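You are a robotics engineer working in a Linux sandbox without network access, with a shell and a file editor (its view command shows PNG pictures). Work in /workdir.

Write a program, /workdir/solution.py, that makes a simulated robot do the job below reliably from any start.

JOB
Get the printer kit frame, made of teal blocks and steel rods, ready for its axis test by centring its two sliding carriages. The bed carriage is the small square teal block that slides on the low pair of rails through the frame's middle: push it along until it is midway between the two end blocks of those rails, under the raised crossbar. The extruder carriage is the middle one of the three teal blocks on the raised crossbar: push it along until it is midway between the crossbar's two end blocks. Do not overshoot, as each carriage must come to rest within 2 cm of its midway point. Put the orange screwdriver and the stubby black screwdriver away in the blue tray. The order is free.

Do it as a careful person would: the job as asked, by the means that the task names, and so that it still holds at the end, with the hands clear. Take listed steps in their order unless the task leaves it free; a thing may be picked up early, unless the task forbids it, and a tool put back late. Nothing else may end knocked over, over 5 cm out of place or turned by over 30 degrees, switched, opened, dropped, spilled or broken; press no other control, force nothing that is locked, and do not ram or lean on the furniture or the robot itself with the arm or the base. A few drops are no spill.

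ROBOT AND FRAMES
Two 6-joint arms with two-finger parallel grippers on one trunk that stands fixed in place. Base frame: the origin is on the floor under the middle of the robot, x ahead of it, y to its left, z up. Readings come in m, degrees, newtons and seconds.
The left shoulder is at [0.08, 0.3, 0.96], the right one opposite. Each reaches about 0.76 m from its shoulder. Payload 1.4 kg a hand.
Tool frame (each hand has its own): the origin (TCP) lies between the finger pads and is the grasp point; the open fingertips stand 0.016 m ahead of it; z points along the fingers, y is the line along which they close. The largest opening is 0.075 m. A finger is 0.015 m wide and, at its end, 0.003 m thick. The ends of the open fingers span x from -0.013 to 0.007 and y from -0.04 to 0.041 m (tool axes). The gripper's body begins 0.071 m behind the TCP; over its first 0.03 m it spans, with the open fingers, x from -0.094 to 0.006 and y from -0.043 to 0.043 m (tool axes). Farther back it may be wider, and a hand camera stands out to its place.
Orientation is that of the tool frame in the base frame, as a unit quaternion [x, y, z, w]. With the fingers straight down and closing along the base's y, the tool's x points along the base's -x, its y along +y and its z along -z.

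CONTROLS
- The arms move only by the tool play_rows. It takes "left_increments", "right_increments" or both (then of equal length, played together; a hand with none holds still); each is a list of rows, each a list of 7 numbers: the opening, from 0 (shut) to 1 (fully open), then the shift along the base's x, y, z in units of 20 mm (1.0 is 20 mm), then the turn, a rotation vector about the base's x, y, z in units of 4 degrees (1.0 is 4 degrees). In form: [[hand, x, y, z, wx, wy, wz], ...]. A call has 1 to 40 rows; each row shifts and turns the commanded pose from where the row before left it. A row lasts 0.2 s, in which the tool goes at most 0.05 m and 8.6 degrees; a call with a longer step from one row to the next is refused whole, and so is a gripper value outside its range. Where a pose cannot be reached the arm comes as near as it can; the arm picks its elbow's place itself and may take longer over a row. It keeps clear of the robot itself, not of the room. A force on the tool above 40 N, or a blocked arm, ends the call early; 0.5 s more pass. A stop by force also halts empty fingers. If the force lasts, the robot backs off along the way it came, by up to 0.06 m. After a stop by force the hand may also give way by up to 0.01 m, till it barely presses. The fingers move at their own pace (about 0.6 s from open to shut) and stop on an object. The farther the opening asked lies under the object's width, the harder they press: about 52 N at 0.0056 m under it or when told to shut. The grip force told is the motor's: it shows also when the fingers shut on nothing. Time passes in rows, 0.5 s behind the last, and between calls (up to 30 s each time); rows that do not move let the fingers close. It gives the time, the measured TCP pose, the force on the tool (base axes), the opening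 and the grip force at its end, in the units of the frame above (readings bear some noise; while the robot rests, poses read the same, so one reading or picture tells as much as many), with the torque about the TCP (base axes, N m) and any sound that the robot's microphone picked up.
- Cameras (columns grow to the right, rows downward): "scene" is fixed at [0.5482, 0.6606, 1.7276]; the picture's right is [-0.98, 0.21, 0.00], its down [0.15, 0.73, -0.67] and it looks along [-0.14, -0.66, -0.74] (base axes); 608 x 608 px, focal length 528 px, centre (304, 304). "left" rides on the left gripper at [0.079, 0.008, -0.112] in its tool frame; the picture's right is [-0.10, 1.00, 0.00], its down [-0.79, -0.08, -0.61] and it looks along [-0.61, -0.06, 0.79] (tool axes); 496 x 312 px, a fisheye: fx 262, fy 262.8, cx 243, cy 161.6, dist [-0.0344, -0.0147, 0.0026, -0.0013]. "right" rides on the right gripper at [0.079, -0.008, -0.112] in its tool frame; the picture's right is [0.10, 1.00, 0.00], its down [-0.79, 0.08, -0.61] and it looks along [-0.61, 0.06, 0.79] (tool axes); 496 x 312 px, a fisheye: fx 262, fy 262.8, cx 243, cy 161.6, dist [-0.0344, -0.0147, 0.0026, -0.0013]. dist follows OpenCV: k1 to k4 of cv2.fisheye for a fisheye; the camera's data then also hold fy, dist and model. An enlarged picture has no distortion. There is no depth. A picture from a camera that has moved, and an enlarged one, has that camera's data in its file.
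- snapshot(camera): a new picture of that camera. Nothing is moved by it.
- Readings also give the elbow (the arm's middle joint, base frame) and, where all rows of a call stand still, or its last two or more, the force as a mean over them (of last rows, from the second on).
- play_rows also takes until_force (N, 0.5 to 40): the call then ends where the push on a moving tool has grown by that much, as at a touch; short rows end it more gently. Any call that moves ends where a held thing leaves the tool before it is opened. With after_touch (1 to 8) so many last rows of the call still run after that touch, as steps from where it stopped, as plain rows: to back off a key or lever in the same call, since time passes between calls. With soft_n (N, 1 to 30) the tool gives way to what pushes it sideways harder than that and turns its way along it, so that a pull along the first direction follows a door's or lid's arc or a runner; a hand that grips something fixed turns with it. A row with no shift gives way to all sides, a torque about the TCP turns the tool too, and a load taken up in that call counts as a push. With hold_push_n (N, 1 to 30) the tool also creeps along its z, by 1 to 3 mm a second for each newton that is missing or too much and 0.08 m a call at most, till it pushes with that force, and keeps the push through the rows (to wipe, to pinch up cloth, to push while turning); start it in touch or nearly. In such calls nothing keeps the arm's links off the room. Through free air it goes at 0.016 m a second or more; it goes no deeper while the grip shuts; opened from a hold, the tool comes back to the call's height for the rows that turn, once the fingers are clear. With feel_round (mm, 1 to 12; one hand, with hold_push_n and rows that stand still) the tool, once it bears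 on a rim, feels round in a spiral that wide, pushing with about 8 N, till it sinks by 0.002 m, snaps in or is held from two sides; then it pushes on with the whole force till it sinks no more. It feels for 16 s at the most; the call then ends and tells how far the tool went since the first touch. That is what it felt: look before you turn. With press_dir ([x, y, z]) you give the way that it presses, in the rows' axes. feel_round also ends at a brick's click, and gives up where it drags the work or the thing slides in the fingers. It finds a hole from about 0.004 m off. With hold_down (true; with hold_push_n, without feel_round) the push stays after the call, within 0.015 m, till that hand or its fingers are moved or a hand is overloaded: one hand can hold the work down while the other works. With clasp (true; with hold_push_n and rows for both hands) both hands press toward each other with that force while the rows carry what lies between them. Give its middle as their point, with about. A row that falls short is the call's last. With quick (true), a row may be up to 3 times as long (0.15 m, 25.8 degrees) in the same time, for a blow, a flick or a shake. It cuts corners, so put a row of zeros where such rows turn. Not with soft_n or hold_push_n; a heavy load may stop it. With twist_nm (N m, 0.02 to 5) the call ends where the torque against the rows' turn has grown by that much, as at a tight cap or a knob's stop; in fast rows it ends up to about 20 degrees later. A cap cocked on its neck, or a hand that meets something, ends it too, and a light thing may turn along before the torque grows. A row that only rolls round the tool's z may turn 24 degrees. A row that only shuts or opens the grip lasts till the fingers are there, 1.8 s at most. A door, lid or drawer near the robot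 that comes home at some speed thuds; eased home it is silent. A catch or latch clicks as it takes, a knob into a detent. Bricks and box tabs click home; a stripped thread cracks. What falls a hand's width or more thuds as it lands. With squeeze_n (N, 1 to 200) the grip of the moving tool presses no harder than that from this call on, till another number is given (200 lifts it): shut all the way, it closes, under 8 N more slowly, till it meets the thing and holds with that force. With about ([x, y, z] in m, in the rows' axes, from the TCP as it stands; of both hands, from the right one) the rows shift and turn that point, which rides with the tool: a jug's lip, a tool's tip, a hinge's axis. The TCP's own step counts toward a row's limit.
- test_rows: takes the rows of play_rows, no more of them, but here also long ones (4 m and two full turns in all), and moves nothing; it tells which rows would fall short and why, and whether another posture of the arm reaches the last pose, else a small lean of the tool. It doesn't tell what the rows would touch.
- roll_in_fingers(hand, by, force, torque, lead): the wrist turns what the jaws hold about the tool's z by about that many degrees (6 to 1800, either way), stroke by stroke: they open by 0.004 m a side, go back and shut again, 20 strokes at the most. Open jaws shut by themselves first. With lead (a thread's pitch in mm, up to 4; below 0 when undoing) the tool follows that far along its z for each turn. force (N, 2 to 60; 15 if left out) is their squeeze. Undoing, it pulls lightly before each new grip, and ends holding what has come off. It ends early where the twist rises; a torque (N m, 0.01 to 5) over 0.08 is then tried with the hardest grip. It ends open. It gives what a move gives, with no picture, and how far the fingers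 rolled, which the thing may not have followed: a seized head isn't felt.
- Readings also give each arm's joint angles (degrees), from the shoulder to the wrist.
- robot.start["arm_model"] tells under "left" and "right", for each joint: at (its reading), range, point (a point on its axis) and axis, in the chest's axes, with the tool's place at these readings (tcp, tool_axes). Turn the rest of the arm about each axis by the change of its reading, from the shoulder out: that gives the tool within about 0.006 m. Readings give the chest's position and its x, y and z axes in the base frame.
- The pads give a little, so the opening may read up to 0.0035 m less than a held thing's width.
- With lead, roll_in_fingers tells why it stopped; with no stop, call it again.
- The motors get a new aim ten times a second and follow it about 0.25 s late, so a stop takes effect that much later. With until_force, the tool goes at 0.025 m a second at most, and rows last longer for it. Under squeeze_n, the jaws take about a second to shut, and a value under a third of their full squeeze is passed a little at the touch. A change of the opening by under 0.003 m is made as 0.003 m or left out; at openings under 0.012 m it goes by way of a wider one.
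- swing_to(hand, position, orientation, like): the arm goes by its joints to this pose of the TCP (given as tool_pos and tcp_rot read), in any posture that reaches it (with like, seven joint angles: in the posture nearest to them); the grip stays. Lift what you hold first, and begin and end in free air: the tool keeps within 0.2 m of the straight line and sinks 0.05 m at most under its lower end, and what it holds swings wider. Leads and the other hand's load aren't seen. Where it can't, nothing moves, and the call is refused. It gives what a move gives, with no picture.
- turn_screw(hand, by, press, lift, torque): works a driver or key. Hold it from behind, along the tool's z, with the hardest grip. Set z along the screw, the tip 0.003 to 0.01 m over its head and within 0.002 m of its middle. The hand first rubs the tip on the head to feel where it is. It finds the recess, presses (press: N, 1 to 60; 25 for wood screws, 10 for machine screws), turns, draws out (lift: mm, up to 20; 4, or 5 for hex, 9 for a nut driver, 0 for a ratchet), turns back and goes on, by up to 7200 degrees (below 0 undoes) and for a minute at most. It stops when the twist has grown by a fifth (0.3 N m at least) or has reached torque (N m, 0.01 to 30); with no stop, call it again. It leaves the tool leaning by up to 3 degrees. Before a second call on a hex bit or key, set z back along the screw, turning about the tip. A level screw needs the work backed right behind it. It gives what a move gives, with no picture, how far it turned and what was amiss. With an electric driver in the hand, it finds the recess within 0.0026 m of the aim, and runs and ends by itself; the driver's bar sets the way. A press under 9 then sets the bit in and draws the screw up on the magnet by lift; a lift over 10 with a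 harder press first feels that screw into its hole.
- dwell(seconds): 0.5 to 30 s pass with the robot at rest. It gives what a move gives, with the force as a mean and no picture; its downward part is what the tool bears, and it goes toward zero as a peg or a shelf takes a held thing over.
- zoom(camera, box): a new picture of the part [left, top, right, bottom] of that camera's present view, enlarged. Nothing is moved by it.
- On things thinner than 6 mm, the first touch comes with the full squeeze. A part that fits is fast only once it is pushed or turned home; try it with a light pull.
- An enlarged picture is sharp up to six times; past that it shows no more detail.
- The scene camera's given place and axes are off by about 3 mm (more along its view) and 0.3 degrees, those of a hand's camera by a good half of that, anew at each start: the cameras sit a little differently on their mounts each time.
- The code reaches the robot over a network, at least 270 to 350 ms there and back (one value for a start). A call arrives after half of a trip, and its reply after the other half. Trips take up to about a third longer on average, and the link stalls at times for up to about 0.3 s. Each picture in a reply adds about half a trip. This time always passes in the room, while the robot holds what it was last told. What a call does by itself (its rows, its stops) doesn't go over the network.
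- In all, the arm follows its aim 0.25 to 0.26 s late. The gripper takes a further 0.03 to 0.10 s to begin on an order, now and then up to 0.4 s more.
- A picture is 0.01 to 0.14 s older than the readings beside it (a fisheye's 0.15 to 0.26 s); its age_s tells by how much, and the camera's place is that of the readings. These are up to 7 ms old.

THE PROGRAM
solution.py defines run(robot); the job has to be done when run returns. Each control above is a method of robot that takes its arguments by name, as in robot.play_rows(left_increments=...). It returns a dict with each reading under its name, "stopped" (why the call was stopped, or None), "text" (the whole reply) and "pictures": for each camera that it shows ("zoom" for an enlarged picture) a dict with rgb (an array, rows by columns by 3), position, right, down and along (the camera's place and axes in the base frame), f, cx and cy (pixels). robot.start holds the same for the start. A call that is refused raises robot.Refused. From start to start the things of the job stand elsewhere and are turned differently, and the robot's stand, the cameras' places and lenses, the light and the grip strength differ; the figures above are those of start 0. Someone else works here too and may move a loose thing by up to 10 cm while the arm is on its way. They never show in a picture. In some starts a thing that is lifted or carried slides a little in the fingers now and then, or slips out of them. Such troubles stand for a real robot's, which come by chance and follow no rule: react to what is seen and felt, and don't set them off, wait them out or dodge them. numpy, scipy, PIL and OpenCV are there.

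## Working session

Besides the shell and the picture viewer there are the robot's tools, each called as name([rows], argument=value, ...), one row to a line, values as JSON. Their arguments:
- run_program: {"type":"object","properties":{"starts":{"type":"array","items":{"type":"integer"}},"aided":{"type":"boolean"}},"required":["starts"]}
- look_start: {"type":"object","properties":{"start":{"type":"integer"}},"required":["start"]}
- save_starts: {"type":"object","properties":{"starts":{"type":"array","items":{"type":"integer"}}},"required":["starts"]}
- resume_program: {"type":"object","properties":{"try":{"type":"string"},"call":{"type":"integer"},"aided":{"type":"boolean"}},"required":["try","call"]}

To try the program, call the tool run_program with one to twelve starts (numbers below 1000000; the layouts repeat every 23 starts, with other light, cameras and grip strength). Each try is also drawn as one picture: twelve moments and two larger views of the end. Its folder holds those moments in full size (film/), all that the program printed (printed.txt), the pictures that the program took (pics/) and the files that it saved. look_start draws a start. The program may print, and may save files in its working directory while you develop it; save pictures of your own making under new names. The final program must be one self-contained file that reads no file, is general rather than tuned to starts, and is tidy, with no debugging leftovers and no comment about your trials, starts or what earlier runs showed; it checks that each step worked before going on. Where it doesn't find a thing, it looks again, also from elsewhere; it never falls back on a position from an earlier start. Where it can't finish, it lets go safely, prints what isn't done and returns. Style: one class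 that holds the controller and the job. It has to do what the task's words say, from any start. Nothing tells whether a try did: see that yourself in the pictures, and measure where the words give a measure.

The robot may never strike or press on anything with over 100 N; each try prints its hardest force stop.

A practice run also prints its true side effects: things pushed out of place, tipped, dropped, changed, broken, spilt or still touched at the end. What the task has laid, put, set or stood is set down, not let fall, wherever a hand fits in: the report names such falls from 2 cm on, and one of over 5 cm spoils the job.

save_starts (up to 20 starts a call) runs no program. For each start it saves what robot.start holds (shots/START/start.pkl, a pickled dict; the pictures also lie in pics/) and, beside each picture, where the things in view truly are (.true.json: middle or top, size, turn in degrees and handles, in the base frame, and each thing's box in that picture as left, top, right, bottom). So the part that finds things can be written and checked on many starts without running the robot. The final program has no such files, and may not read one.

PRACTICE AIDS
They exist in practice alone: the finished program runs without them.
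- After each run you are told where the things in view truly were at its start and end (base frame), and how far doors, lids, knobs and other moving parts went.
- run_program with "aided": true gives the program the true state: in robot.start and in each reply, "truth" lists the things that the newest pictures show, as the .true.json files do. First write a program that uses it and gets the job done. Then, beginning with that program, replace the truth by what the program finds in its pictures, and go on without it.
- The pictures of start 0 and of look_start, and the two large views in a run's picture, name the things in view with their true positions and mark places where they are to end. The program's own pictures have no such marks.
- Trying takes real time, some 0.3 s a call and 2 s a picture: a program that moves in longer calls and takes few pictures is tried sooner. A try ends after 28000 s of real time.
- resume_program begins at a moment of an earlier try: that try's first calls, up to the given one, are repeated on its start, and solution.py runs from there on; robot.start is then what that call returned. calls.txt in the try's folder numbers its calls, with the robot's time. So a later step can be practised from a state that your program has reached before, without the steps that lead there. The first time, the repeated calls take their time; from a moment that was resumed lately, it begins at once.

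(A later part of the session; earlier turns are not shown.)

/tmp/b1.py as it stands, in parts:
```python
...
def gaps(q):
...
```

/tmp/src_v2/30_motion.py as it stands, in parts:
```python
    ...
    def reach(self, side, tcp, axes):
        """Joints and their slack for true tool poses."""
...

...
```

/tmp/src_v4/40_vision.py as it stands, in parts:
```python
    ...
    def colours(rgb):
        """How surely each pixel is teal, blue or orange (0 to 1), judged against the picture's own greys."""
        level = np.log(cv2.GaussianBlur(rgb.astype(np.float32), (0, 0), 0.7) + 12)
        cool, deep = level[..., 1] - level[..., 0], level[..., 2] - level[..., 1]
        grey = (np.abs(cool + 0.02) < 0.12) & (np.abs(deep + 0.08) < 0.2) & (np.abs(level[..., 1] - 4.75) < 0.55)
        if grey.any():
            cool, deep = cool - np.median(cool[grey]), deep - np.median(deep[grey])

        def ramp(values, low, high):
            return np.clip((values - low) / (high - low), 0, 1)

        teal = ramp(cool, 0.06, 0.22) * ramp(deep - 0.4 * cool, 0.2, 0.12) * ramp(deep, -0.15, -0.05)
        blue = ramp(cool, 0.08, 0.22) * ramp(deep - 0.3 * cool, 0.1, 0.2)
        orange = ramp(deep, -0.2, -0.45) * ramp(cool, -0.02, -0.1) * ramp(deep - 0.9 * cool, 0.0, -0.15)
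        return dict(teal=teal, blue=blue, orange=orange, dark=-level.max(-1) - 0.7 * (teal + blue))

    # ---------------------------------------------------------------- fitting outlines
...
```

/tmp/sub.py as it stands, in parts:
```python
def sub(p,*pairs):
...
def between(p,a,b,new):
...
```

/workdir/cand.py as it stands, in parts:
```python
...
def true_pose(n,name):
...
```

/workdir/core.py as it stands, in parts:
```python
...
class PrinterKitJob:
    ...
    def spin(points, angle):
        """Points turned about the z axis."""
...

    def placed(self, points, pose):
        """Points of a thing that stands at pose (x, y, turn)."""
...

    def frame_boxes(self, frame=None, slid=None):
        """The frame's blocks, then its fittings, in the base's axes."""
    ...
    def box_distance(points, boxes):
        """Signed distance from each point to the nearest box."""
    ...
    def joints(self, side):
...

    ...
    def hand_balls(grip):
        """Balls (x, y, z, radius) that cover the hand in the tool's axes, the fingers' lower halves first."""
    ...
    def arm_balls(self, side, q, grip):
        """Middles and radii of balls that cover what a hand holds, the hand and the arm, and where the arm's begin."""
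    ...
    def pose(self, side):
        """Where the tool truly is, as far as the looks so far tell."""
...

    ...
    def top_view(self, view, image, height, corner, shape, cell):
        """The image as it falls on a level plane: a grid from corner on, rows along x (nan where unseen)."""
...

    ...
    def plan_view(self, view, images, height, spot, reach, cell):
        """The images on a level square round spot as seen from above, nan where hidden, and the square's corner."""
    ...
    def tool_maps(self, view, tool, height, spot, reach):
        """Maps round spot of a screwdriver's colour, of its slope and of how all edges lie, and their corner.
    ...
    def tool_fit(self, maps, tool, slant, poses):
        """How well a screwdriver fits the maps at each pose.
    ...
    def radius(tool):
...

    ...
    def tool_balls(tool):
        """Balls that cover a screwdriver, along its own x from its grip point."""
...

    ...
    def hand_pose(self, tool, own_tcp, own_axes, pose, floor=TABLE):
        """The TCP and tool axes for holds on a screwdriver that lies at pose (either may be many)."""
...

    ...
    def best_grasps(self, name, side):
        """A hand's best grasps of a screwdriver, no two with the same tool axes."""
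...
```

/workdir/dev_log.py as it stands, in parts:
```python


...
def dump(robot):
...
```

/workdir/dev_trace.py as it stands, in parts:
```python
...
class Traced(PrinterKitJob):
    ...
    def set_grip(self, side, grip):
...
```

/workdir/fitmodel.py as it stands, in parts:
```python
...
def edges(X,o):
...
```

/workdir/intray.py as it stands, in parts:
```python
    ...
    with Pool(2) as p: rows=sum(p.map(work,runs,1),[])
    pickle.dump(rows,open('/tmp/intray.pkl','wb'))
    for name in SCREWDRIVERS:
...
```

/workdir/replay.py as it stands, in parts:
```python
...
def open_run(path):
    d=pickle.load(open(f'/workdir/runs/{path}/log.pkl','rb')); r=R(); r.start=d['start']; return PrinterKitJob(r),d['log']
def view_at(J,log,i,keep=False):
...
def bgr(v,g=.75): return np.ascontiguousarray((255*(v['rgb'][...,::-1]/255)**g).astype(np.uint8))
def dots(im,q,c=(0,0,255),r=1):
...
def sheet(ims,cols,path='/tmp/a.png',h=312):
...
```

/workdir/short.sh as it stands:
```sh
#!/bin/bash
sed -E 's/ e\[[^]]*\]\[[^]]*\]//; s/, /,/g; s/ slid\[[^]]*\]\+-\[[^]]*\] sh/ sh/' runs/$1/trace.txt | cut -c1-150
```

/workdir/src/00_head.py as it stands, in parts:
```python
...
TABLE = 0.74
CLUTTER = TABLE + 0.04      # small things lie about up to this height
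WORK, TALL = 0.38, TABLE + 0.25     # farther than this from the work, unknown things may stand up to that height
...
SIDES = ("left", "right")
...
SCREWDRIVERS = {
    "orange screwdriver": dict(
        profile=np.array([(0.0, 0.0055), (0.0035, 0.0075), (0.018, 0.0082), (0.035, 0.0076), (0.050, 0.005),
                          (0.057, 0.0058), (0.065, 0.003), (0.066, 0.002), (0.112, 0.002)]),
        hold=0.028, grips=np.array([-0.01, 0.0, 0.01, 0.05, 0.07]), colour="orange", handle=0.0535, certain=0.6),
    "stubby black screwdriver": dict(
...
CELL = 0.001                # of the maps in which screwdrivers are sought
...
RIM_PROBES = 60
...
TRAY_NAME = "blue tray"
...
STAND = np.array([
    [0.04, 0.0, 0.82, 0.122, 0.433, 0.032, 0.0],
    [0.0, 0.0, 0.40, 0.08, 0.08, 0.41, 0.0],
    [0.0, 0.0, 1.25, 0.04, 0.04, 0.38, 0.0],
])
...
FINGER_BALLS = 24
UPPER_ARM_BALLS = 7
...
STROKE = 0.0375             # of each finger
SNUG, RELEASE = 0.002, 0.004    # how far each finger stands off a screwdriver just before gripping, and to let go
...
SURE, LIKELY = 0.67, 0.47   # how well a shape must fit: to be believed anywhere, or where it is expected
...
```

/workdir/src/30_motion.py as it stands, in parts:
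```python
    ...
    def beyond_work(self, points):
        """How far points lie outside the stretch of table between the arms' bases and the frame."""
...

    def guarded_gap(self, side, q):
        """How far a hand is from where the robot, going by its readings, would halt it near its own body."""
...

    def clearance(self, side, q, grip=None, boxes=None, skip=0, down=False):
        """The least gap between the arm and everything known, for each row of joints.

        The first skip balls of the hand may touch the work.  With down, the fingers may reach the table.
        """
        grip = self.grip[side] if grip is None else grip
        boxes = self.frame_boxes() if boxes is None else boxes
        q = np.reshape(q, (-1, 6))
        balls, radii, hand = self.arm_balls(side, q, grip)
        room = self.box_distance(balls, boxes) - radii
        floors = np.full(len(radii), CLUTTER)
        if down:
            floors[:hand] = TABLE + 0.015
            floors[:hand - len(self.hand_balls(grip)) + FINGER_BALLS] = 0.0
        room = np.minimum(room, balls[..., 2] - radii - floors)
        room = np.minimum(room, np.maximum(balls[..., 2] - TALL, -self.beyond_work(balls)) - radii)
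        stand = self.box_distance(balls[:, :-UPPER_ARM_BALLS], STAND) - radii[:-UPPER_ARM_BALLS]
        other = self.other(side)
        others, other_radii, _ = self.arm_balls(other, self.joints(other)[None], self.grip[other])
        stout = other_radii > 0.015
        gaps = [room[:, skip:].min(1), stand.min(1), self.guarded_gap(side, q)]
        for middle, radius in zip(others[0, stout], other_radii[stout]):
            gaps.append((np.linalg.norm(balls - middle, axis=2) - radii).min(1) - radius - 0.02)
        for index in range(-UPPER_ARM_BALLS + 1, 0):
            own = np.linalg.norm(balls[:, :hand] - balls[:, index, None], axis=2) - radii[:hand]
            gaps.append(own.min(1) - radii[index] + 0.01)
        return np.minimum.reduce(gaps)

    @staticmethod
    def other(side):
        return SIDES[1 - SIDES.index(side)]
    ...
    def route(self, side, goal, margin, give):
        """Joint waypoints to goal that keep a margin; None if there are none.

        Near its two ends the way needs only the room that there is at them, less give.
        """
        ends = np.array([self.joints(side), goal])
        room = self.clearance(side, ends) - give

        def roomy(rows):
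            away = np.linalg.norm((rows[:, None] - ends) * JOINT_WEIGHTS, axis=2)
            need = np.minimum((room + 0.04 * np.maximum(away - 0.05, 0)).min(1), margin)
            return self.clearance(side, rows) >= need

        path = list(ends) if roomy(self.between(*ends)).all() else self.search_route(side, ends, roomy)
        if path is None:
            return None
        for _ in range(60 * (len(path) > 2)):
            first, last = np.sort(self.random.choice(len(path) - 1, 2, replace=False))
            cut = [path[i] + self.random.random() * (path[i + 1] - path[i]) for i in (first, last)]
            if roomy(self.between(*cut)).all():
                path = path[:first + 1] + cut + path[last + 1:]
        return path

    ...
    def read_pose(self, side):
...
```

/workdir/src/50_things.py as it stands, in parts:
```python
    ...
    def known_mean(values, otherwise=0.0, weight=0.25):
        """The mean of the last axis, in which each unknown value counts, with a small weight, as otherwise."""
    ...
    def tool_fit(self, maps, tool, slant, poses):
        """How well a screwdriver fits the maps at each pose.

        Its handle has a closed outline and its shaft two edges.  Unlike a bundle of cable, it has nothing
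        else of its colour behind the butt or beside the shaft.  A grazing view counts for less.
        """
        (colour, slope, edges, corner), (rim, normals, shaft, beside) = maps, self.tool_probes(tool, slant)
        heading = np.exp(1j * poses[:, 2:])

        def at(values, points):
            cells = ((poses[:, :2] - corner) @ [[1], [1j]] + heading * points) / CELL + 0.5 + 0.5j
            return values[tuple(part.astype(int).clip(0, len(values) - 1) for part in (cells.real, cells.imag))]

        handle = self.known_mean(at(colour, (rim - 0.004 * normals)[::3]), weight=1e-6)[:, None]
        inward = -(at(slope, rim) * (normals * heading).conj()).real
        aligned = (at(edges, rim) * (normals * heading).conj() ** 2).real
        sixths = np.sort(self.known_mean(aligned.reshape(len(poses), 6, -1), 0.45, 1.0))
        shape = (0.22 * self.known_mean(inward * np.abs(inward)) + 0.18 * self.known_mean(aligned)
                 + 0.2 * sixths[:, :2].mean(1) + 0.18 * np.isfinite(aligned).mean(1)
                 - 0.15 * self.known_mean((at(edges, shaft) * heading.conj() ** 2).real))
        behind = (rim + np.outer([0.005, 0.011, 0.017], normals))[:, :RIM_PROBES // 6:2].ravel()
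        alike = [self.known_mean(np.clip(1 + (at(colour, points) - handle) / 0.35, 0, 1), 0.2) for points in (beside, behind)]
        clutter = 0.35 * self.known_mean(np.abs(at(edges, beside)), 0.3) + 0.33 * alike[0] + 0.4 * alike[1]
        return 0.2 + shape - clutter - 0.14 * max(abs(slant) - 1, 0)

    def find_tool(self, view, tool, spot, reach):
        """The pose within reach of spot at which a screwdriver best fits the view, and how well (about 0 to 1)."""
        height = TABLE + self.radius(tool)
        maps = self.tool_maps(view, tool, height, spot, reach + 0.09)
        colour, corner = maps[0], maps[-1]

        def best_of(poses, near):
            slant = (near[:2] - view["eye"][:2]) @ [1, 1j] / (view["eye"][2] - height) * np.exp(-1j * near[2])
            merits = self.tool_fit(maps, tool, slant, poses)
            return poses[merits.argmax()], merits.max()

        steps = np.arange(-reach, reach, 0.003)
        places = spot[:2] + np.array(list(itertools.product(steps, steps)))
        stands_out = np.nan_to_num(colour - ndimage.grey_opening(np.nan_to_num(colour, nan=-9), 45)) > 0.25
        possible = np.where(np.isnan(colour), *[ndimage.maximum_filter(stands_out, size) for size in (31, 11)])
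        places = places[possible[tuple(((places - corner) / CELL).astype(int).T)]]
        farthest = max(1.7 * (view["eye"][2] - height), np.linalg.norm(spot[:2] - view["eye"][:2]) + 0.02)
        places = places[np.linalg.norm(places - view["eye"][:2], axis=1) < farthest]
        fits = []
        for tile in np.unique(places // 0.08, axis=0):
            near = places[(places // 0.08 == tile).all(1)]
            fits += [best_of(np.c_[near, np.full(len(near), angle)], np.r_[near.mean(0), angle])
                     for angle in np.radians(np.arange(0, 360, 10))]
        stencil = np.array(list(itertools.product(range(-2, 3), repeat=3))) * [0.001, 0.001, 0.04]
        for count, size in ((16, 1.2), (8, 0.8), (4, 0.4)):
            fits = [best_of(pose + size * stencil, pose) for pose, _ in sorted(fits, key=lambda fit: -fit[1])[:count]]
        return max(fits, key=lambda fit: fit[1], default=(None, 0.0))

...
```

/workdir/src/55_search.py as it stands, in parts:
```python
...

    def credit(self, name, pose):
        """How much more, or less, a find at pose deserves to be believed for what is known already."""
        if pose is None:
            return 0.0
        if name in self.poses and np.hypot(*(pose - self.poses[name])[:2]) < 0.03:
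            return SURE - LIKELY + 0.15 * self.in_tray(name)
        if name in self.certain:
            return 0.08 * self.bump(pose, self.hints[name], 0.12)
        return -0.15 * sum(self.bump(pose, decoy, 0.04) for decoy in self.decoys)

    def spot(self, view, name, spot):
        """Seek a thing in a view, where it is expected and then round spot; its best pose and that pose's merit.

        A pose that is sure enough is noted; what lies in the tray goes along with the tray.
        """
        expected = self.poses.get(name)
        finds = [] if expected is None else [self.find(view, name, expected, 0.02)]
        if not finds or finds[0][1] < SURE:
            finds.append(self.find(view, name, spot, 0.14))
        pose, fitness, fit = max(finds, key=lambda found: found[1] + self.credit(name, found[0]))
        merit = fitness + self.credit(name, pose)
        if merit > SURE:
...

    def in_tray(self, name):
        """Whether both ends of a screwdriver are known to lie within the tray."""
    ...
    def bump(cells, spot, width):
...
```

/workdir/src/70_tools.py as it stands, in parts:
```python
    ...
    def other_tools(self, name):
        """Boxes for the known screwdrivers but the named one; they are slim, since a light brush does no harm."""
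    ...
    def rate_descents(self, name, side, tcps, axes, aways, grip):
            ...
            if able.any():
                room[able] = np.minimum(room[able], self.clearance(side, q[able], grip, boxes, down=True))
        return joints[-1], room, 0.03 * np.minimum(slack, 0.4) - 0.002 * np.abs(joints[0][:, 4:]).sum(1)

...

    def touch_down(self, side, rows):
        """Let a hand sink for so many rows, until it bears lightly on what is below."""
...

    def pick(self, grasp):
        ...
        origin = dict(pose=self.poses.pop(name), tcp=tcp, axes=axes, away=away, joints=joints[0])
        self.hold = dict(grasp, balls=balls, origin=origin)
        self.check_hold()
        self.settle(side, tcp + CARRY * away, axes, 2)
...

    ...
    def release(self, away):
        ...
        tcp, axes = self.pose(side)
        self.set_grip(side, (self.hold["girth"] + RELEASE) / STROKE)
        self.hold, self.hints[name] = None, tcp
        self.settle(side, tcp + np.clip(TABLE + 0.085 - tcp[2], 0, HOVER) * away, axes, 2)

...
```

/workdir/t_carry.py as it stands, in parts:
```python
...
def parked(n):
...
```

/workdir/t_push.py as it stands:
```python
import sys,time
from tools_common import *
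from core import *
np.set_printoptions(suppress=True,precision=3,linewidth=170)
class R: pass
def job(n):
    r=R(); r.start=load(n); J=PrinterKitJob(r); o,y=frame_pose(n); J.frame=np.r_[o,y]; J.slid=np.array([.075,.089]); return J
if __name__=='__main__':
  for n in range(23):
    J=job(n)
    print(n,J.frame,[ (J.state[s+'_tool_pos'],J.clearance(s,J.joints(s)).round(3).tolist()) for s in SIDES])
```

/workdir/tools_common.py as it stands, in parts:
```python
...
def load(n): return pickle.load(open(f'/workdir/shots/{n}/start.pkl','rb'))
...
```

```bash
cd /workdir; export OMP_NUM_THREADS=1; cat > /tmp/r7.py <<'E'
import sys; sys.path.insert(0,'/workdir')
from replay import *
rows=pickle.load(open('/tmp/intray.pkl','rb'))
def pick(f,key,n):
    out=[];seen=set()
    for r in sorted([r for r in rows if r['p'] is not None and np.isfinite(r['c']) and f(r)],key=key):
        if (r['run'],r['cam']) not in seen: seen.add((r['run'],r['cam'])); out.append(r)
    return out[:n]
sel=pick(lambda r:'black' in r['name'] and r['there'],lambda r:r['c'],7)+pick(lambda r:'black' in r['name'] and not r['there'],lambda r:-r['c'],7)+pick(lambda r:'black' in r['name'] and not r['there'],lambda r:-r['m'],7)+pick(lambda r:'orange' in r['name'] and r['there'],lambda r:r['c']+r['m'],7)
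ims=[]
for r in sel:
    J,log=open_run(r['run']); v=view_at(J,log,r['i']); tool=SCREWDRIVERS[r['name']]; h=TABLE+J.radius(tool); c=r['p'][:2]-.07
    im=np.nan_to_num(np.dstack([J.top_view(v,v['rgb'][...,k].astype(float),h,c,(210,210),.14/210) for k in (2,1,0)])).astype(np.uint8).copy()
    P=(J.placed(J.tool_balls(tool)[:,:3],r['p'])[:,:2]-c)/.14*210; dots(im,P[:,::-1],(0,255,0))
    cv2.putText(im,f"{r['run'][1:3]}_{r['run'][9:]} {r['i']} {r['cam'][0]} m{r['m']:.2f} c{r['c']:.2f}",(2,12),0,.42,(255,255,255)); ims.append(im)
sheet(ims,7,h=210)
E
python3 /tmp/r7.py
```

```text
(no output)
```

View /tmp/a.png

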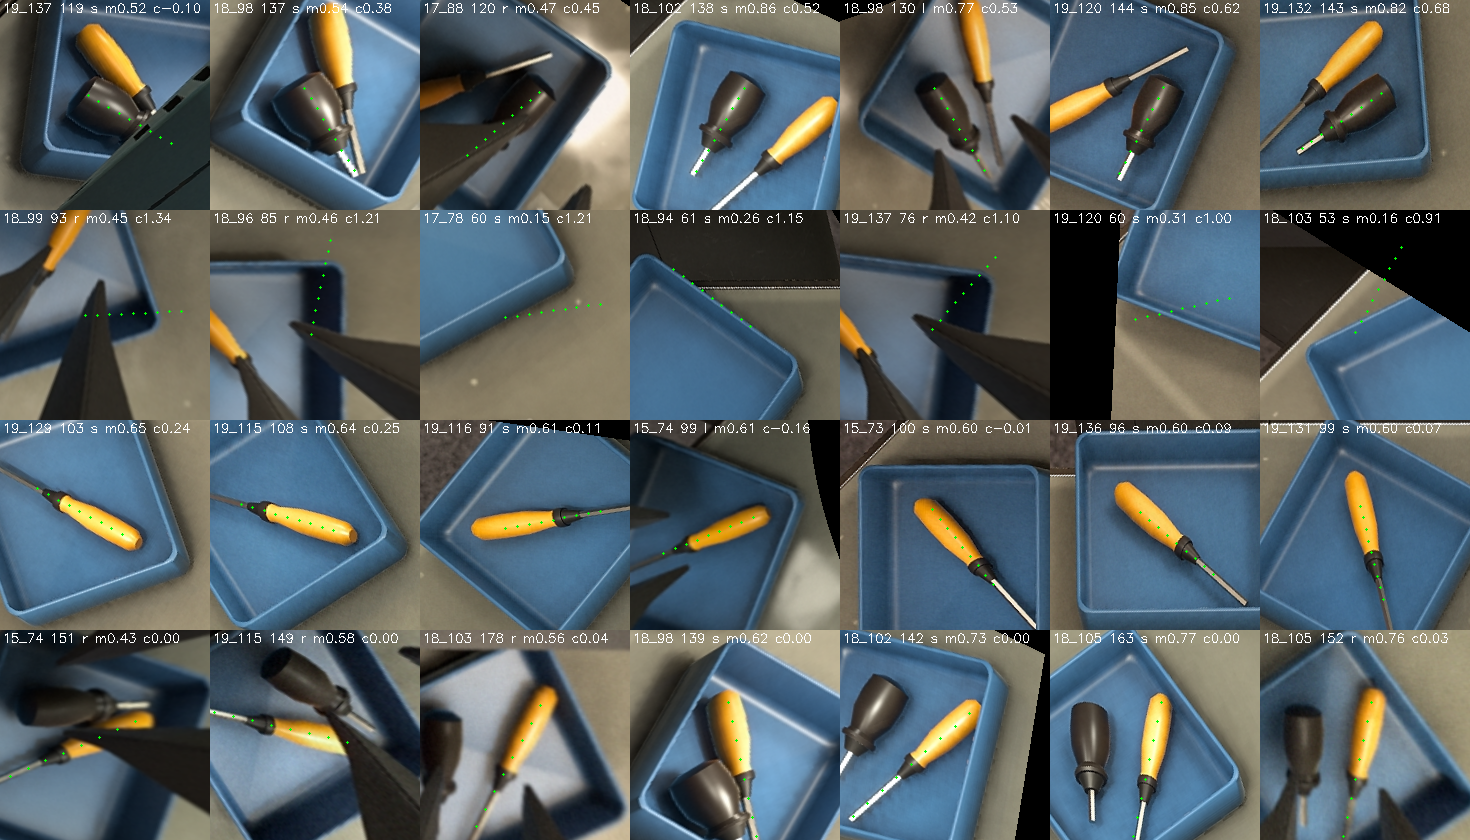

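```bash
cd /workdir; export OMP_NUM_THREADS=1; cat > /tmp/e4.py <<'E'
import sys; sys.path.insert(0,'/tmp')
from sub import *
sub('src/40_vision.py',('''        return dict(teal=teal, blue=blue, orange=orange, dark=-level.max(-1) - 0.7 * (teal + blue))
''','''        glowing = ramp(deep, -0.25, -0.5) * ramp(level[..., 0], 4.6, 5.1)
        return dict(teal=teal, blue=blue, orange=orange, dark=-level.max(-1) - 0.7 * (teal + blue) - 1.2 * glowing)
'''),('"""How surely each pixel is teal, blue or orange (0 to 1), judged against the picture\'s own greys."""','"""How surely each pixel is teal, blue or orange (0 to 1) against the picture\'s own greys, and how black."""'))
E
python3 /tmp/e4.py; ./build.sh dev_log.py dev_trace.py; python3 intray.py '01[5789]*' 2>&1 | grep  '^stubby\|^orange'; python3 - <<'E'
import pickle,numpy as np
rows=pickle.load(open('/tmp/intray.pkl','rb'))
print([(r['run'],r['i'],r['cam'],round(r['m'],2)) for r in sorted(rows,key=lambda r:-r['m']) if not r['there']][:14])
print([(r['run'],r['i'],r['name'][:3],r['cam'],round(r['m'],2)) for r in sorted(rows,key=lambda r:r['m']) if r['there']][:14])
E
```

```text
orange True scene 203 m[0.19 0.62 0.82 0.89 0.9 ] c[0. 0. 1. 1. 1.] o[0. 0. 1. 1. 1.] lev[182.9  241.4  253.17 255.   255.  ]
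orange True hand 57 m[0.43 0.56 0.74 0.86 0.88] c[0.   0.04 1.   1.   1.  ] o[0.   0.04 1.   1.   1.  ] lev[ 24.75 159.94 241.21 255.   255.  ]
orange False scene 57 m[-0.09  0.    0.    0.    0.07] c[0. 0. 0. 0. 0.] o[0. 0. 0. 0. 0.] lev[ 88.73  90.11 102.56 115.01 116.39]
orange False hand 3 m[-0.11 -0.1   0.    0.56  0.62] c[0.  0.  0.  0.9 1. ] o[0.  0.  0.  0.9 1. ] lev[ 74.77  81.33 140.36 199.39 205.95]
stubby True scene 103 m[0.42 0.52 0.82 0.87 0.88] c[-0.09  0.51  1.    1.47  1.59] o[0. 0. 0. 0. 0.] lev[ 41.43  48.67  80.53 166.94 181.7 ]
stubby True hand 28 m[0.43 0.48 0.66 0.83 0.87] c[0.45 0.62 0.98 1.38 1.42] o[0. 0. 0. 0. 0.] lev[ 27.53  39.81  58.47  90.11 104.57]
stubby False scene 157 m[0.03 0.11 0.41 0.56 0.6 ] c[-1.2  -1.11 -0.44  0.46  1.21] o[0.   0.   0.16 1.   1.  ] lev[ 63.28  96.11 246.17 254.98 255.  ]
stubby False hand 32 m[0.19 0.27 0.41 0.5  0.5 ] c[-1.36 -1.22  0.27  1.33  2.01] o[0. 0. 0. 1. 1.] lev[ 22.    24.02  99.82 254.3  255.  ]
[('017_start77', 95, 'right', np.float64(0.62)), ('019_start116', 91, 'scene', np.float64(0.6)), ('019_start116', 89, 'scene', np.float64(0.6)), ('018_start105', 116, 'scene', np.float64(0.59)), ('018_start105', 115, 'scene', np.float64(0.59)), ('019_start116', 94, 'scene', np.float64(0.58)), ('019_start129', 105, 'scene', np.float64(0.58)), ('018_start105', 110, 'scene', np.float64(0.57)), ('019_start116', 141, 'scene', np.float64(0.56)), ('019_start131', 94, 'scene', np.float64(0.55)), ('019_start116', 139, 'scene', np.float64(0.55)), ('019_start129', 103, 'scene', np.float64(0.55)), ('019_start136', 96, 'scene', np.float64(0.54)), ('019_start131', 99, 'scene', np.float64(0.54))]
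[('018_start99', 98, 'ora', 'scene', np.float64(0.19)), ('018_start99', 103, 'ora', 'scene', np.float64(0.4)), ('015_start42', 122, 'stu', 'scene', np.float64(0.42)), ('015_start74', 151, 'ora', 'right', np.float64(0.43)), ('015_start42', 118, 'stu', 'right', np.float64(0.43)), ('015_start42', 130, 'stu', 'scene', np.float64(0.44)), ('015_start42', 132, 'stu', 'scene', np.float64(0.45)), ('015_start42', 128, 'stu', 'scene', np.float64(0.45)), ('015_start42', 126, 'stu', 'scene', np.float64(0.45)), ('017_start88', 120, 'stu', 'right', np.float64(0.47)), ('017_start77', 101, 'ora', 'scene', np.float64(0.48)), ('017_start89', 136, 'stu', 'right', np.float64(0.49)), ('019_start137', 113, 'stu', 'scene', np.float64(0.52)), ('019_start137', 119, 'stu', 'scene', np.float64(0.52))]
```

```bash
cd /workdir; export OMP_NUM_THREADS=1; cat > /tmp/e5.py <<'E'
import sys; sys.path.insert(0,'/tmp')
from sub import *
between('src/50_things.py','        handle = self.known_mean(at(colour','    def find_tool','''        core, handle, around = (self.known_mean(at(colour, points[::3]), weight=1e-6)
                                for points in (rim / 2, rim - 0.004 * normals, rim + 0.005 * normals))
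        inward = -(at(slope, rim) * (normals * heading).conj()).real
        aligned = (at(edges, rim) * (normals * heading).conj() ** 2).real
        sixths = np.sort(self.known_mean(aligned.reshape(len(poses), 6, -1), 0.45, 1.0))
        shape = (0.22 * self.known_mean(inward * np.abs(inward)) + 0.18 * self.known_mean(aligned)
                 + 0.2 * sixths[:, :2].mean(1) + 0.18 * np.isfinite(aligned).mean(1)
                 - 0.15 * self.known_mean((at(edges, shaft) * heading.conj() ** 2).real))
        behind = (rim + np.outer([0.005, 0.011, 0.017], normals))[:, :RIM_PROBES // 6:2].ravel()
        alike = [self.known_mean(np.clip(1 + (at(colour, points) - handle[:, None]) / 0.35, 0, 1), 0.2)
                 for points in (beside, behind)]
        clutter = 0.35 * self.known_mean(np.abs(at(edges, beside)), 0.3) + 0.33 * alike[0] + 0.4 * alike[1]
        return 0.2 + shape - clutter - 0.8 * np.clip(around - core + 0.1, 0, 0.5) - 0.14 * max(abs(slant) - 1, 0)

''')
sub('src/50_things.py',('''        Its handle has a closed outline and its shaft two edges.  Unlike a bundle of cable, it has nothing
        else of its colour behind the butt or beside the shaft.  A grazing view counts for less.
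''','''        Its handle has a closed outline and more of its colour than what is around, and its shaft has two edges.
        Unlike a bundle of cable, it has nothing else of that colour behind the butt or beside the shaft.
        A grazing view counts for less.
'''))
E
python3 /tmp/e5.py; ./build.sh dev_log.py dev_trace.py; python3 intray.py '01[5789]*' 2>&1 | grep  '^stubby\|^orange' | cut -c1-60; cat > /tmp/l.py <<'E'
import pickle,numpy as np
rows=pickle.load(open('/tmp/intray.pkl','rb'))
print([(r['run'][1:3]+r['run'][9:],r['i'],r['cam'][0],float(round(r['m'],2))) for r in sorted(rows,key=lambda r:-r['m']) if not r['there']][:14])
print([(r['run'][1:3]+r['run'][9:],r['i'],r['name'][:3],r['cam'][0],float(round(r['m'],2))) for r in sorted(rows,key=lambda r:r['m']) if r['there']][:14])
E
python3 /tmp/l.py
```

```text
orange True scene 203 m[0.17 0.62 0.82 0.89 0.9 ] c[0. 0. 1.
orange True hand 57 m[0.36 0.56 0.74 0.86 0.88] c[0.   0.04 
orange False scene 57 m[-0.17  0.    0.    0.    0.  ] c[0. 
orange False hand 3 m[-0.19 -0.17  0.    0.56  0.62] c[0.  0
stubby True scene 103 m[0.42 0.52 0.82 0.87 0.88] c[-0.09  0
stubby True hand 28 m[0.43 0.48 0.66 0.83 0.87] c[0.45 0.62 
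stubby False scene 157 m[-0.04  0.08  0.29  0.39  0.5 ] c[-1
stubby False hand 32 m[0.18 0.26 0.35 0.5  0.5 ] c[-1.17 -0.
[('1777', 95, 'r', 0.62), ('18105', 110, 's', 0.5), ('19116', 130, 'r', 0.5), ('18105', 115, 's', 0.5), ('18102', 92, 'r', 0.5), ('1573', 92, 'r', 0.5), ('1898', 97, 's', 0.48), ('18102', 96, 's', 0.47), ('1896', 85, 'r', 0.46), ('1899', 93, 'r', 0.45), ('1570', 94, 'r', 0.45), ('1788', 85, 'l', 0.45), ('18103', 91, 'r', 0.44), ('18105', 116, 's', 0.43)]
[('1899', 98, 'ora', 's', 0.17), ('1574', 151, 'ora', 'r', 0.36), ('1899', 103, 'ora', 's', 0.4), ('1542', 122, 'stu', 's', 0.42), ('1542', 118, 'stu', 'r', 0.43), ('1542', 130, 'stu', 's', 0.44), ('1542', 132, 'stu', 's', 0.45), ('1542', 128, 'stu', 's', 0.45), ('1542', 126, 'stu', 's', 0.45), ('1788', 120, 'stu', 'r', 0.47), ('1777', 101, 'ora', 's', 0.48), ('1789', 136, 'stu', 'r', 0.49), ('19137', 113, 'stu', 's', 0.52), ('19137', 119, 'stu', 's', 0.52)]
```

```bash
cd /workdir; export OMP_NUM_THREADS=1; sed -i "s/^sel=.*/sel=pick(lambda r:'black' in r['name'] and not r['there'],lambda r:-r['m'],14)+pick(lambda r:r['there'],lambda r:r['m'],7)/" /tmp/r7.py; python3 /tmp/r7.py
```

```text
(no output)
```

View /tmp/a.png

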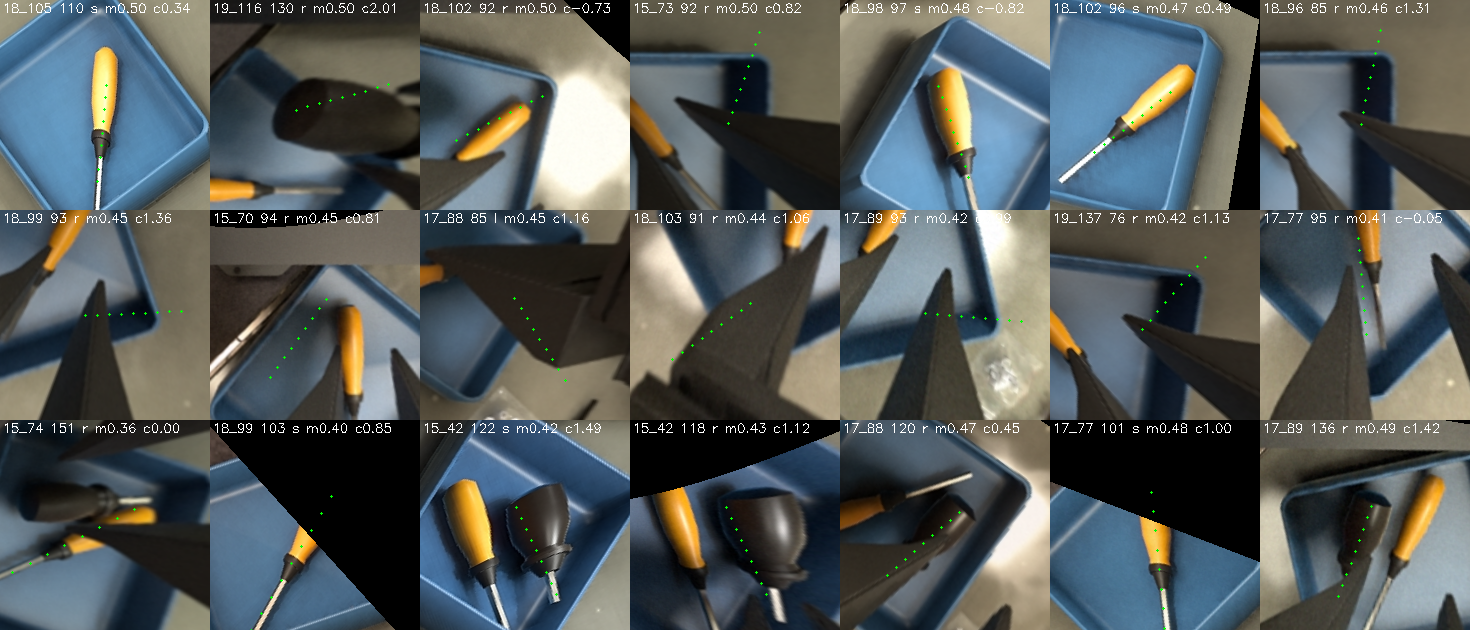

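```bash
cd /workdir; export OMP_NUM_THREADS=1; cat > /tmp/e6.py <<'E'
import sys; sys.path.insert(0,'/tmp')
from sub import *
between('src/55_search.py','    def credit(','    def spot(','''    def credit(self, name, pose):
        """How much more, or less, a find at pose deserves to be believed for what is known already."""
        if pose is None:
            return 0.0
        if name != TRAY_NAME and self.box_distance(np.r_[pose[:2], TABLE + 0.008], self.other_tools(name)) < 0.004:
            return -0.03
        if name in self.poses and np.hypot(*(pose - self.poses[name])[:2]) < 0.03:
            return SURE - LIKELY + 0.07 * self.in_tray(name)
        if name in self.certain:
            return 0.08 * self.bump(pose, self.hints[name], 0.12)
        return -0.15 * sum(self.bump(pose, decoy, 0.04) for decoy in self.decoys)

''')
sub('src/70_tools.py',('''        self.hold = dict(grasp, balls=balls, origin=origin)
''','''        self.hold = dict(grasp, balls=balls, origin=origin, girth=self.gripped_girth(grasp))
'''),('''        self.set_grip(side, (self.hold["girth"] + RELEASE) / STROKE)
''','''        self.set_grip(side, min((self.gripped_girth(self.hold) + RELEASE) / STROKE, 1.0))
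'''),('''    def touch_down(self''','''    def gripped_girth(self, grasp):
        """The radius of what is between the fingers, which may have met a thicker part than they aimed at."""
        return max(grasp["girth"], self.state[grasp["side"] + "_opening"] / 2 + 0.001)

    def touch_down(self'''))
E
python3 /tmp/e6.py; ./build.sh dev_log.py dev_trace.py; ./short.sh 019_start115 | awk '$1>=62 && $1<=82'; for s in 117 129; do echo; ./short.sh 019_start$s | grep -B4 -A3 UNFIN; done
```

```text
 62 travel r [407,-49,875] t 147
 63 sight r 78/96 d0.6[-1,-4,2] sd[1,1,2] sh[0,-5,-3] tw[-0.2,0.0,-0.1]
 63 tool r orange [430,-60] 0.14 [417,-23,316] 0.87
 63 GRASP orange screwdriver right [ 0.16  0.   -0.99] -1.0 [-4,0,8] 8 0.37 [0. 0. 1.] stopover None cpu 1.6
 64 grip r 0.37 28 0.1
 65 travel r [416,-16,820] t 157
 66 sight r 89/137 d0.2[-1,2,0] sd[1,1,1] sh[-1,-3,-3] tw[-0.0,0.3,-0.3]
 66 tool r orange [417,-23] 0.02 [417,-23,319] 0.6
 66 tool r orange [417,-23] 0.14 [417,-23,319] 0.6
 67   glide r [-2,-6,-3] off [2,2,1] z 818 F [4,3,2] 
 68   glide r [-2,-2,-1] off [0,0,-1] z 816 F [4,4,2] 
 69 sight r 79/121 d0.1[0,0,0] sd[1,1,1] sh[-1,-3,-3] tw[0.0,0.3,-0.3]
 69 tool r orange [417,-23] 0.02 [417,-23,316] 0.72
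 70   glide r [1,0,-31] off [-2,-1,1] z 785 F [-1,0,2] 
 71   glide r [2,1,-1] off [-2,-1,-3] z 782 F [-7,-5,1] 
 72 sight r 76/106 d0.2[0,0,-1] sd[1,1,1] sh[-1,-4,-4] tw[0.0,0.3,-0.1]
 72 tool r orange [417,-23] 0.02 [439,-46,78] 0.01
 72 tool r orange [417,-23] 0.14 [362,34,58] 0.21
 72 SEARCH orange screwdriver t 166
 73 travel r [64,-564,942] t 175
 75 tool s orange [417,-23] 0.02 [417,-27,340] 0.01
 75 tool s orange [410,-20] 0.14 [339,33,315] 0.69
 75 UNFINISHED it kept being found elsewhere
 75 GRASP orange screwdriver right [-0.31  0.   -0.95] 1.0 [6,0,9] 8 0.48 [0. 0. 1.] stopover None cpu 2.0
 76 grip r 0.48 36 0.1
 77 travel r [343,30,821] t 191
 78 sight r 13/22 d0.1[0,0,0] sd[2,2,2] sh[-1,-4,-4] tw[-0.1,-0.3,-0.0]
 78 tool r orange [339,33] 0.02 [335,35,315] 0.69
 79   glide r [-4,1,-4] off [1,0,0] z 817 F [1,0,0] 
 80 sight r 12/22 d0.1[0,0,0] sd[2,3,2] sh[-1,-4,-4] tw[-0.1,-0.3,-0.0]
 80 tool r orange [335,35] 0.02 [335,34,314] 0.61
 80 tool r orange [335,35] 0.14 [334,35,314] 0.61
 81   glide r [-1,0,-32] off [1,1,3] z 788 F [0,0,2] 
 82   glide r [-1,-1,-3] off [-1,0,-3] z 782 F [4,2,0] 

 62 tool r orange [223,-379] 0.14 [223,-364,271] 0.42
 62 SEARCH orange screwdriver t 163
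 63 travel r [53,-561,942] t 167
 65 tool s orange [223,-379] 0.02 [226,-360,268] 0.69
 65 UNFINISHED it kept being found elsewhere
 66 GRASP orange screwdriver right [-0.59  0.   -0.81] -0.8 [74,0,11] 2 0.32 [ 0.59 -0.    0.81] stopover [247,-121,340] cpu 1.0
 67 grip r 0.32 24 0.1
 68 travel r [221,-473,815] t 176
--
 74   glide r [-1,1,-5] off [-1,1,0] z 782 F [0,2,2] 
 75 sight r 20/27 d0.0[1,0,0] sd[1,1,2] sh[-9,-3,-3] tw[-0.5,-0.5,-4.6]
 75 tool r orange [224,-386] 0.02 [225,-375,265] 0.48
 75 tool r orange [224,-386] 0.14 [225,-360,269] 0.49
 75 UNFINISHED it kept being found elsewhere
 75 GRASP orange screwdriver right [-0.31  0.2  -0.93] -1.0 [71,-2,11] 2 0.32 [0. 0. 1.] stopover None cpu 1.0
 76 grip r 0.32 24 0.1
 77 travel r [220,-433,815] t 190

 71 SEARCH orange screwdriver t 154
 72 travel r [83,-525,944] t 159
 74 tool s orange [278,-409] 0.02 None 0.0
 74 tool s orange [270,-400] 0.14 [260,-330,273] 0.79
 74 UNFINISHED it kept being found elsewhere
 74 GRASP orange screwdriver right [-0.16 -0.   -0.99] 1.0 [4,0,8] 8 0.48 [0. 0. 1.] stopover None cpu 2.1
 75 grip r 0.48 36 0.0
 76 travel r [262,-336,824] t 174
```

```bash
cd /workdir; export OMP_NUM_THREADS=1; cat > /tmp/e7.py <<'E'
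import sys; sys.path.insert(0,'/tmp')
from sub import *
between('src/30_motion.py','    def clearance(','    @staticmethod\n    def other(','''    def gaps(self, side, q, grip=None, boxes=None, skip=0, down=False):
        """For each row of joints, the least gap of each kind between the arm and what is known.

        The first skip balls of the hand may touch the work.  With down, the fingers may reach the table.
        """
        grip = self.grip[side] if grip is None else grip
        boxes = self.frame_boxes() if boxes is None else boxes
        q = np.reshape(q, (-1, 6))
        balls, radii, hand = self.arm_balls(side, q, grip)
        floors = np.full(len(radii), CLUTTER)
        if down:
            floors[:hand] = TABLE + 0.015
            floors[:hand - len(self.hand_balls(grip)) + FINGER_BALLS] = 0.0
        work = self.box_distance(balls, boxes) - radii
        clutter = np.minimum(balls[..., 2] - floors, np.maximum(balls[..., 2] - TALL, -self.beyond_work(balls))) - radii
        stand = self.box_distance(balls[:, :-UPPER_ARM_BALLS], STAND) - radii[:-UPPER_ARM_BALLS]
        other = self.other(side)
        others, other_radii, _ = self.arm_balls(other, self.joints(other)[None], self.grip[other])
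        across = [np.linalg.norm(balls - middle, axis=2) - radii - radius - 0.02
                  for middle, radius in zip(others[0], other_radii) if radius > 0.015]
        own = [np.linalg.norm(balls[:, :hand] - balls[:, index, None], axis=2) - radii[:hand] - radii[index] + 0.01
               for index in range(-UPPER_ARM_BALLS + 1, 0)]
        kinds = [work[:, skip:hand], work[:, hand:], clutter[:, skip:], stand, np.hstack(across), np.hstack(own)]
        return np.stack([kind.min(1) for kind in kinds] + [self.guarded_gap(side, q)], 1)

    def clearance(self, side, q, grip=None, **options):
        """For each row of joints, the least gap of all."""
        return self.gaps(side, q, grip, **options).min(1)

''')
sub('src/30_motion.py',('''        Near its two ends the way needs only the room that there is at them, less give.
''','''        Near its two ends, each kind of gap need only be as wide as it is there, less give.
'''),('''        room = self.clearance(side, ends) - give
''','''        room = self.gaps(side, ends) - give
'''),('''            need = np.minimum((room + 0.04 * np.maximum(away - 0.05, 0)).min(1), margin)
            return self.clearance(side, rows) >= need
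''','''            need = np.minimum((room + 0.04 * np.maximum(away[..., None] - 0.05, 0)).min(1), margin)
            return (self.gaps(side, rows) >= need).all(1)
'''))
sub('src/70_tools.py',("self.clearance(side, q[able], grip, boxes, down=True)","self.clearance(side, q[able], grip, boxes=boxes, down=True)"))
E
python3 /tmp/e7.py; ./build.sh dev_log.py dev_trace.py; cat >> replay.py <<'E'
def restore(J,log,i):
    e=log[i-1]; J.state=dict(e['state']); J.state.update({k:v for k,v in e['reply'].items() if k!='pictures'}); J.frame=e['frame']; J.slid=e['slid'].copy()
    J.bias=dict(e['bias']); J.bias_doubt=dict(e['bias_doubt']); J.hold=e['hold']; J.poses=dict(e['poses']); J.grip=dict(e['grip']); J.scene_error=e['scene_error']; J.hints=dict(e['hints']); J.certain=set(e['certain']); J.decoys=list(e['decoys'])
def played(J,log,i):
    """joints of the rows of call i"""
    restore(J,log,i-1); e=log[i-1]; s='left' if 'left_increments' in e['args'] else 'right'; rows=np.array(e['args'][s+'_increments']); p,A=J.read_pose(s); P=[];AA=[]
    for r in rows: p=p+r[1:4]*.02; A=Rotation.from_rotvec(r[4:]*4,degrees=True).as_matrix()@A; P.append(p); AA.append(A)
    b=J.bias[s]; J.bias[s]=np.zeros(9); q=J.reach(s,np.array(P),np.array(AA))[0]; J.bias[s]=b; return s,q
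E
python3 - <<'E'
from replay import *
J,log=open_run('019_start115'); s,q=played(J,log,73); print((J.gaps(s,np.vstack([J.joints(s),q]))[::2]*1000).round().astype(int).T)
E
```

```text
[[ 17  42  72 107 142 181 229 281 335 388 440 494 546 584 593 598]
 [ 25 -10   4  42  99 162 225 289 351 406 416 419 423 426 426 425]
 [-14  -5   8  28  47  64  72  38  49  41  42  36  38  41  30  21]
 [155 174 192 202 206 204 198 187 171 136 107 101 103 115 134 147]
 [290 332 387 432 475 516 516 517 520 524 529 531 533 533 531 530]
 [234 231 228 224 217 195 171 145 121  98  80  75  72  72  76  83]
 [149 168 186 196 199 197 171 141 110  80  55  51  50  50  60  69]]
```

```bash
cd /workdir; export OMP_NUM_THREADS=1; cat > /tmp/mk2.py <<'E'
import sys; sys.path.insert(0,'/workdir')
from t_carry import *
out=pickle.load(open('/tmp/routes.pkl','rb'))[::3]
for n in range(23):
    J=parked(n); J.slid[:]=0
    for name in SCREWDRIVERS: J.poses[name]=true_pose(n,name)
    for name,tool in SCREWDRIVERS.items():
        plans=sorted((p for s in SIDES for p in J.best_grasps(name,s)),key=lambda p:-p['merit'])
        for p in plans[:8:6]:
            tcp,axes=J.hand_pose(tool,p['own_tcp'],p['own_axes'],J.poses[name])
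            out.append((n,'low'+name[:3],p['side'],J.reach(p['side'],tcp+.028*J.spin(p['own_away'],J.poses[name][2]),axes)[0][0],p['grip'],J.slid.copy()))
pickle.dump(out,open('/tmp/routes.pkl','wb')); print(len(out))
E
python3 /tmp/mk2.py; (python3 t_route.py 0 & python3 t_route.py 1; wait)
```

```text
184
{0.035: 188, 0.022: 3, 0.015: 1} time 145 len 89.7 []
{0.035: 172, 0.015: 3, 0.022: 1} time 154 len 82.0 []
```

```bash
cd /workdir; ./short.sh 019_start117 | awk '$1>=55 && $1<=112' | grep -v glide
```

```text
 55 travel r [217,-436,819] t 154
 56 sight r 41/64 d0.3[-1,-3,-1] sd[2,2,2] sh[-10,-2,-1] tw[-0.4,-0.5,-4.7]
 56 tool r orange [226,-360] 0.02 [224,-380,270] 0.54
 56 tool r orange [226,-360] 0.14 [224,-364,271] 0.55
 59 sight r 33/53 d0.1[0,0,0] sd[2,1,2] sh[-9,-3,-1] tw[-0.5,-0.5,-4.6]
 59 tool r orange [224,-364] 0.02 [223,-379,271] 0.57
 59 tool r orange [224,-364] 0.14 [223,-379,271] 0.57
 62 sight r 24/37 d0.1[0,1,0] sd[2,2,2] sh[-10,-2,-1] tw[-0.4,-0.4,-4.7]
 62 tool r orange [223,-379] 0.02 [223,-364,271] 0.42
 62 tool r orange [223,-379] 0.14 [223,-364,271] 0.42
 62 SEARCH orange screwdriver t 163
 63 travel r [53,-561,942] t 167
 65 tool s orange [223,-379] 0.02 [226,-360,268] 0.69
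 65 UNFINISHED it kept being found elsewhere
 66 GRASP orange screwdriver right [-0.59  0.   -0.81] -0.8 [74,0,11] 2 0.32 [ 0.59 -0.    0.81] stopover [247,-121,340] cpu 1.0
 67 grip r 0.32 24 0.1
 68 travel r [221,-473,815] t 176
 69 sight r 32/45 d0.3[0,-2,-1] sd[2,1,3] sh[-10,-4,-3] tw[-0.4,-0.6,-4.5]
 69 tool r orange [226,-360] 0.02 [224,-376,269] 0.65
 69 tool r orange [226,-360] 0.14 [224,-376,269] 0.64
 72 sight r 27/37 d0.1[0,1,0] sd[2,1,2] sh[-10,-3,-3] tw[-0.4,-0.5,-4.5]
 72 tool r orange [224,-376] 0.02 [224,-386,266] 0.58
 72 tool r orange [224,-376] 0.14 [224,-386,266] 0.58
 75 sight r 20/27 d0.0[1,0,0] sd[1,1,2] sh[-9,-3,-3] tw[-0.5,-0.5,-4.6]
 75 tool r orange [224,-386] 0.02 [225,-375,265] 0.48
 75 tool r orange [224,-386] 0.14 [225,-360,269] 0.49
 75 UNFINISHED it kept being found elsewhere
 75 GRASP orange screwdriver right [-0.31  0.2  -0.93] -1.0 [71,-2,11] 2 0.32 [0. 0. 1.] stopover None cpu 1.0
 76 grip r 0.32 24 0.1
 77 travel r [220,-433,815] t 190
 78 sight r 45/75 d0.5[-2,-2,0] sd[2,2,3] sh[-11,-5,-2] tw[-0.4,-0.5,-5.1]
 78 tool r orange [225,-360] 0.02 [222,-366,273] 0.72
 81 sight r 45/87 d0.2[0,0,0] sd[1,1,2] sh[-10,-5,-2] tw[-0.4,-0.5,-5.3]
 81 tool r orange [222,-366] 0.02 [223,-366,270] 0.69
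 84 sight r 38/57 d0.1[0,0,0] sd[1,1,2] sh[-10,-5,-2] tw[-0.4,-0.5,-5.2]
 84 tool r orange [223,-366] 0.02 [222,-367,272] 0.63
 84 tool r orange [223,-366] 0.14 [222,-367,272] 0.63
 86   touch r [1,-1,-4] z 760 F [-2,2,6] 3.0 
 87 grip r 0.11 8 0.0
 88   touch r [0,0,0] z 758 F [-2,0,7] 1.9 
 89 grip r 0.0 4 50.0
 91 CARRY [297,24,785]
 92   sweep r 49 zmax 876 open 4 t 222
 92   carried cpu 2.5
 93 sight r 14/14 d0.9[3,-3,2] sd[11,10,8] sh[-9,-2,-2] tw[-0.6,-0.5,-5.2]
 93 tray r [260,17] [252,20,235] 0.8 [0,0,-1]
 95 sight r 13/14 d0.9[3,-3,2] sd[11,10,7] sh[-9,-2,-3] tw[-0.6,-0.5,-5.2]
 95 tray r [252,20] [252,21,55] 0.81 [0,0,0]
 95 LAY [224,16,13] [289,28,785] [-0.12  0.18 -0.98] tray [252,21,55]
100   touch r [0,2,-4] z 786 F [0,-1,4] 2.5 
101 grip r 0.16 12 0.1
104 sight r 11/14 d1.0[3,-3,2] sd[11,10,7] sh[-9,-2,-3] tw[-0.6,-0.6,-5.2]
104 tray r [252,21] [253,21,235] 0.78 [0,0,0]
104 tool r orange [225,16] 0.02 [218,21,15] 0.53
104 tool r orange [224,16] 0.14 [218,21,14] 0.52
104 PUT_AWAY stubby black screwdriver t 238
104 SEARCH blue tray t 238
106 travel r [48,-563,955] t 263
108 tray s [253,21] [260,16,54] 0.93 [0,0,0]
108 SEARCH stubby black screwdriver t 263
110 tool s dark [330,-220] 0.14 [353,-183,70] 0.43
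111 tool s dark [590,-180] 0.14 [631,-280,246] 0.5
112 tool s dark [270,-500] 0.14 [226,-523,269] 0.91
112 GRASP stubby black screwdriver right [ 0.    0.21 -0.98] -1.0 [-3,-1,7] 13 0.6 [0. 0. 1.] stopover None cpu 2.1
```

```bash
cd /workdir; export OMP_NUM_THREADS=1; cat > /tmp/r8.py <<'E'
import sys; sys.path.insert(0,'/workdir')
from replay import *
J,log=open_run('019_start117')
ims=[]; tool=SCREWDRIVERS['orange screwdriver']
for i in (56,62,72,75):
    v=view_at(J,log,i); f=log[i-1]['finds'][0]; v.update(f[5]); ims.append(bgr(v))
    spot=np.array([.223,-.366,np.radians(270)]); maps=J.tool_maps(v,tool,TABLE+J.radius(tool),spot,0.09)
    (r,g,b),_=J.plan_view(v,[v['rgb'][...,k].astype(float) for k in range(3)],TABLE+J.radius(tool),spot,0.09,CELL)
    im=(255*(np.nan_to_num(np.dstack([b,g,r]),nan=0)/255)**.8).astype(np.uint8); im[np.isnan(r)]=(255,0,255)
    ims+= [im]; slant=(spot[:2]-v['eye'][:2])@[1,1j]/(v['eye'][2]-TABLE-.008)*np.exp(-1j*spot[2]); print(i,f[3],J.tool_fit(maps,tool,slant,spot+np.outer(np.arange(-.021,.016,.003),[0,1,0])).round(2))
sheet(ims,4,h=312)
E
python3 /tmp/r8.py
```

```text
56 [ 0.224 -0.38   4.712] [0.48 0.48 0.5  0.51 0.45 0.44 0.53 0.55 0.5  0.41 0.35 0.28 0.23]
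62 [ 0.223 -0.364  4.727] [0.3  0.3  0.35 0.39 0.32 0.33 0.39 0.38 0.38 0.22 0.07 0.03 0.02]
72 [ 0.224 -0.386  4.634] [0.52 0.51 0.47 0.46 0.47 0.44 0.44 0.42 0.41 0.47 0.42 0.33 0.3 ]
75 [ 0.225 -0.375  4.618] [0.38 0.42 0.39 0.43 0.43 0.38 0.38 0.34 0.34 0.41 0.32 0.25 0.19]
```

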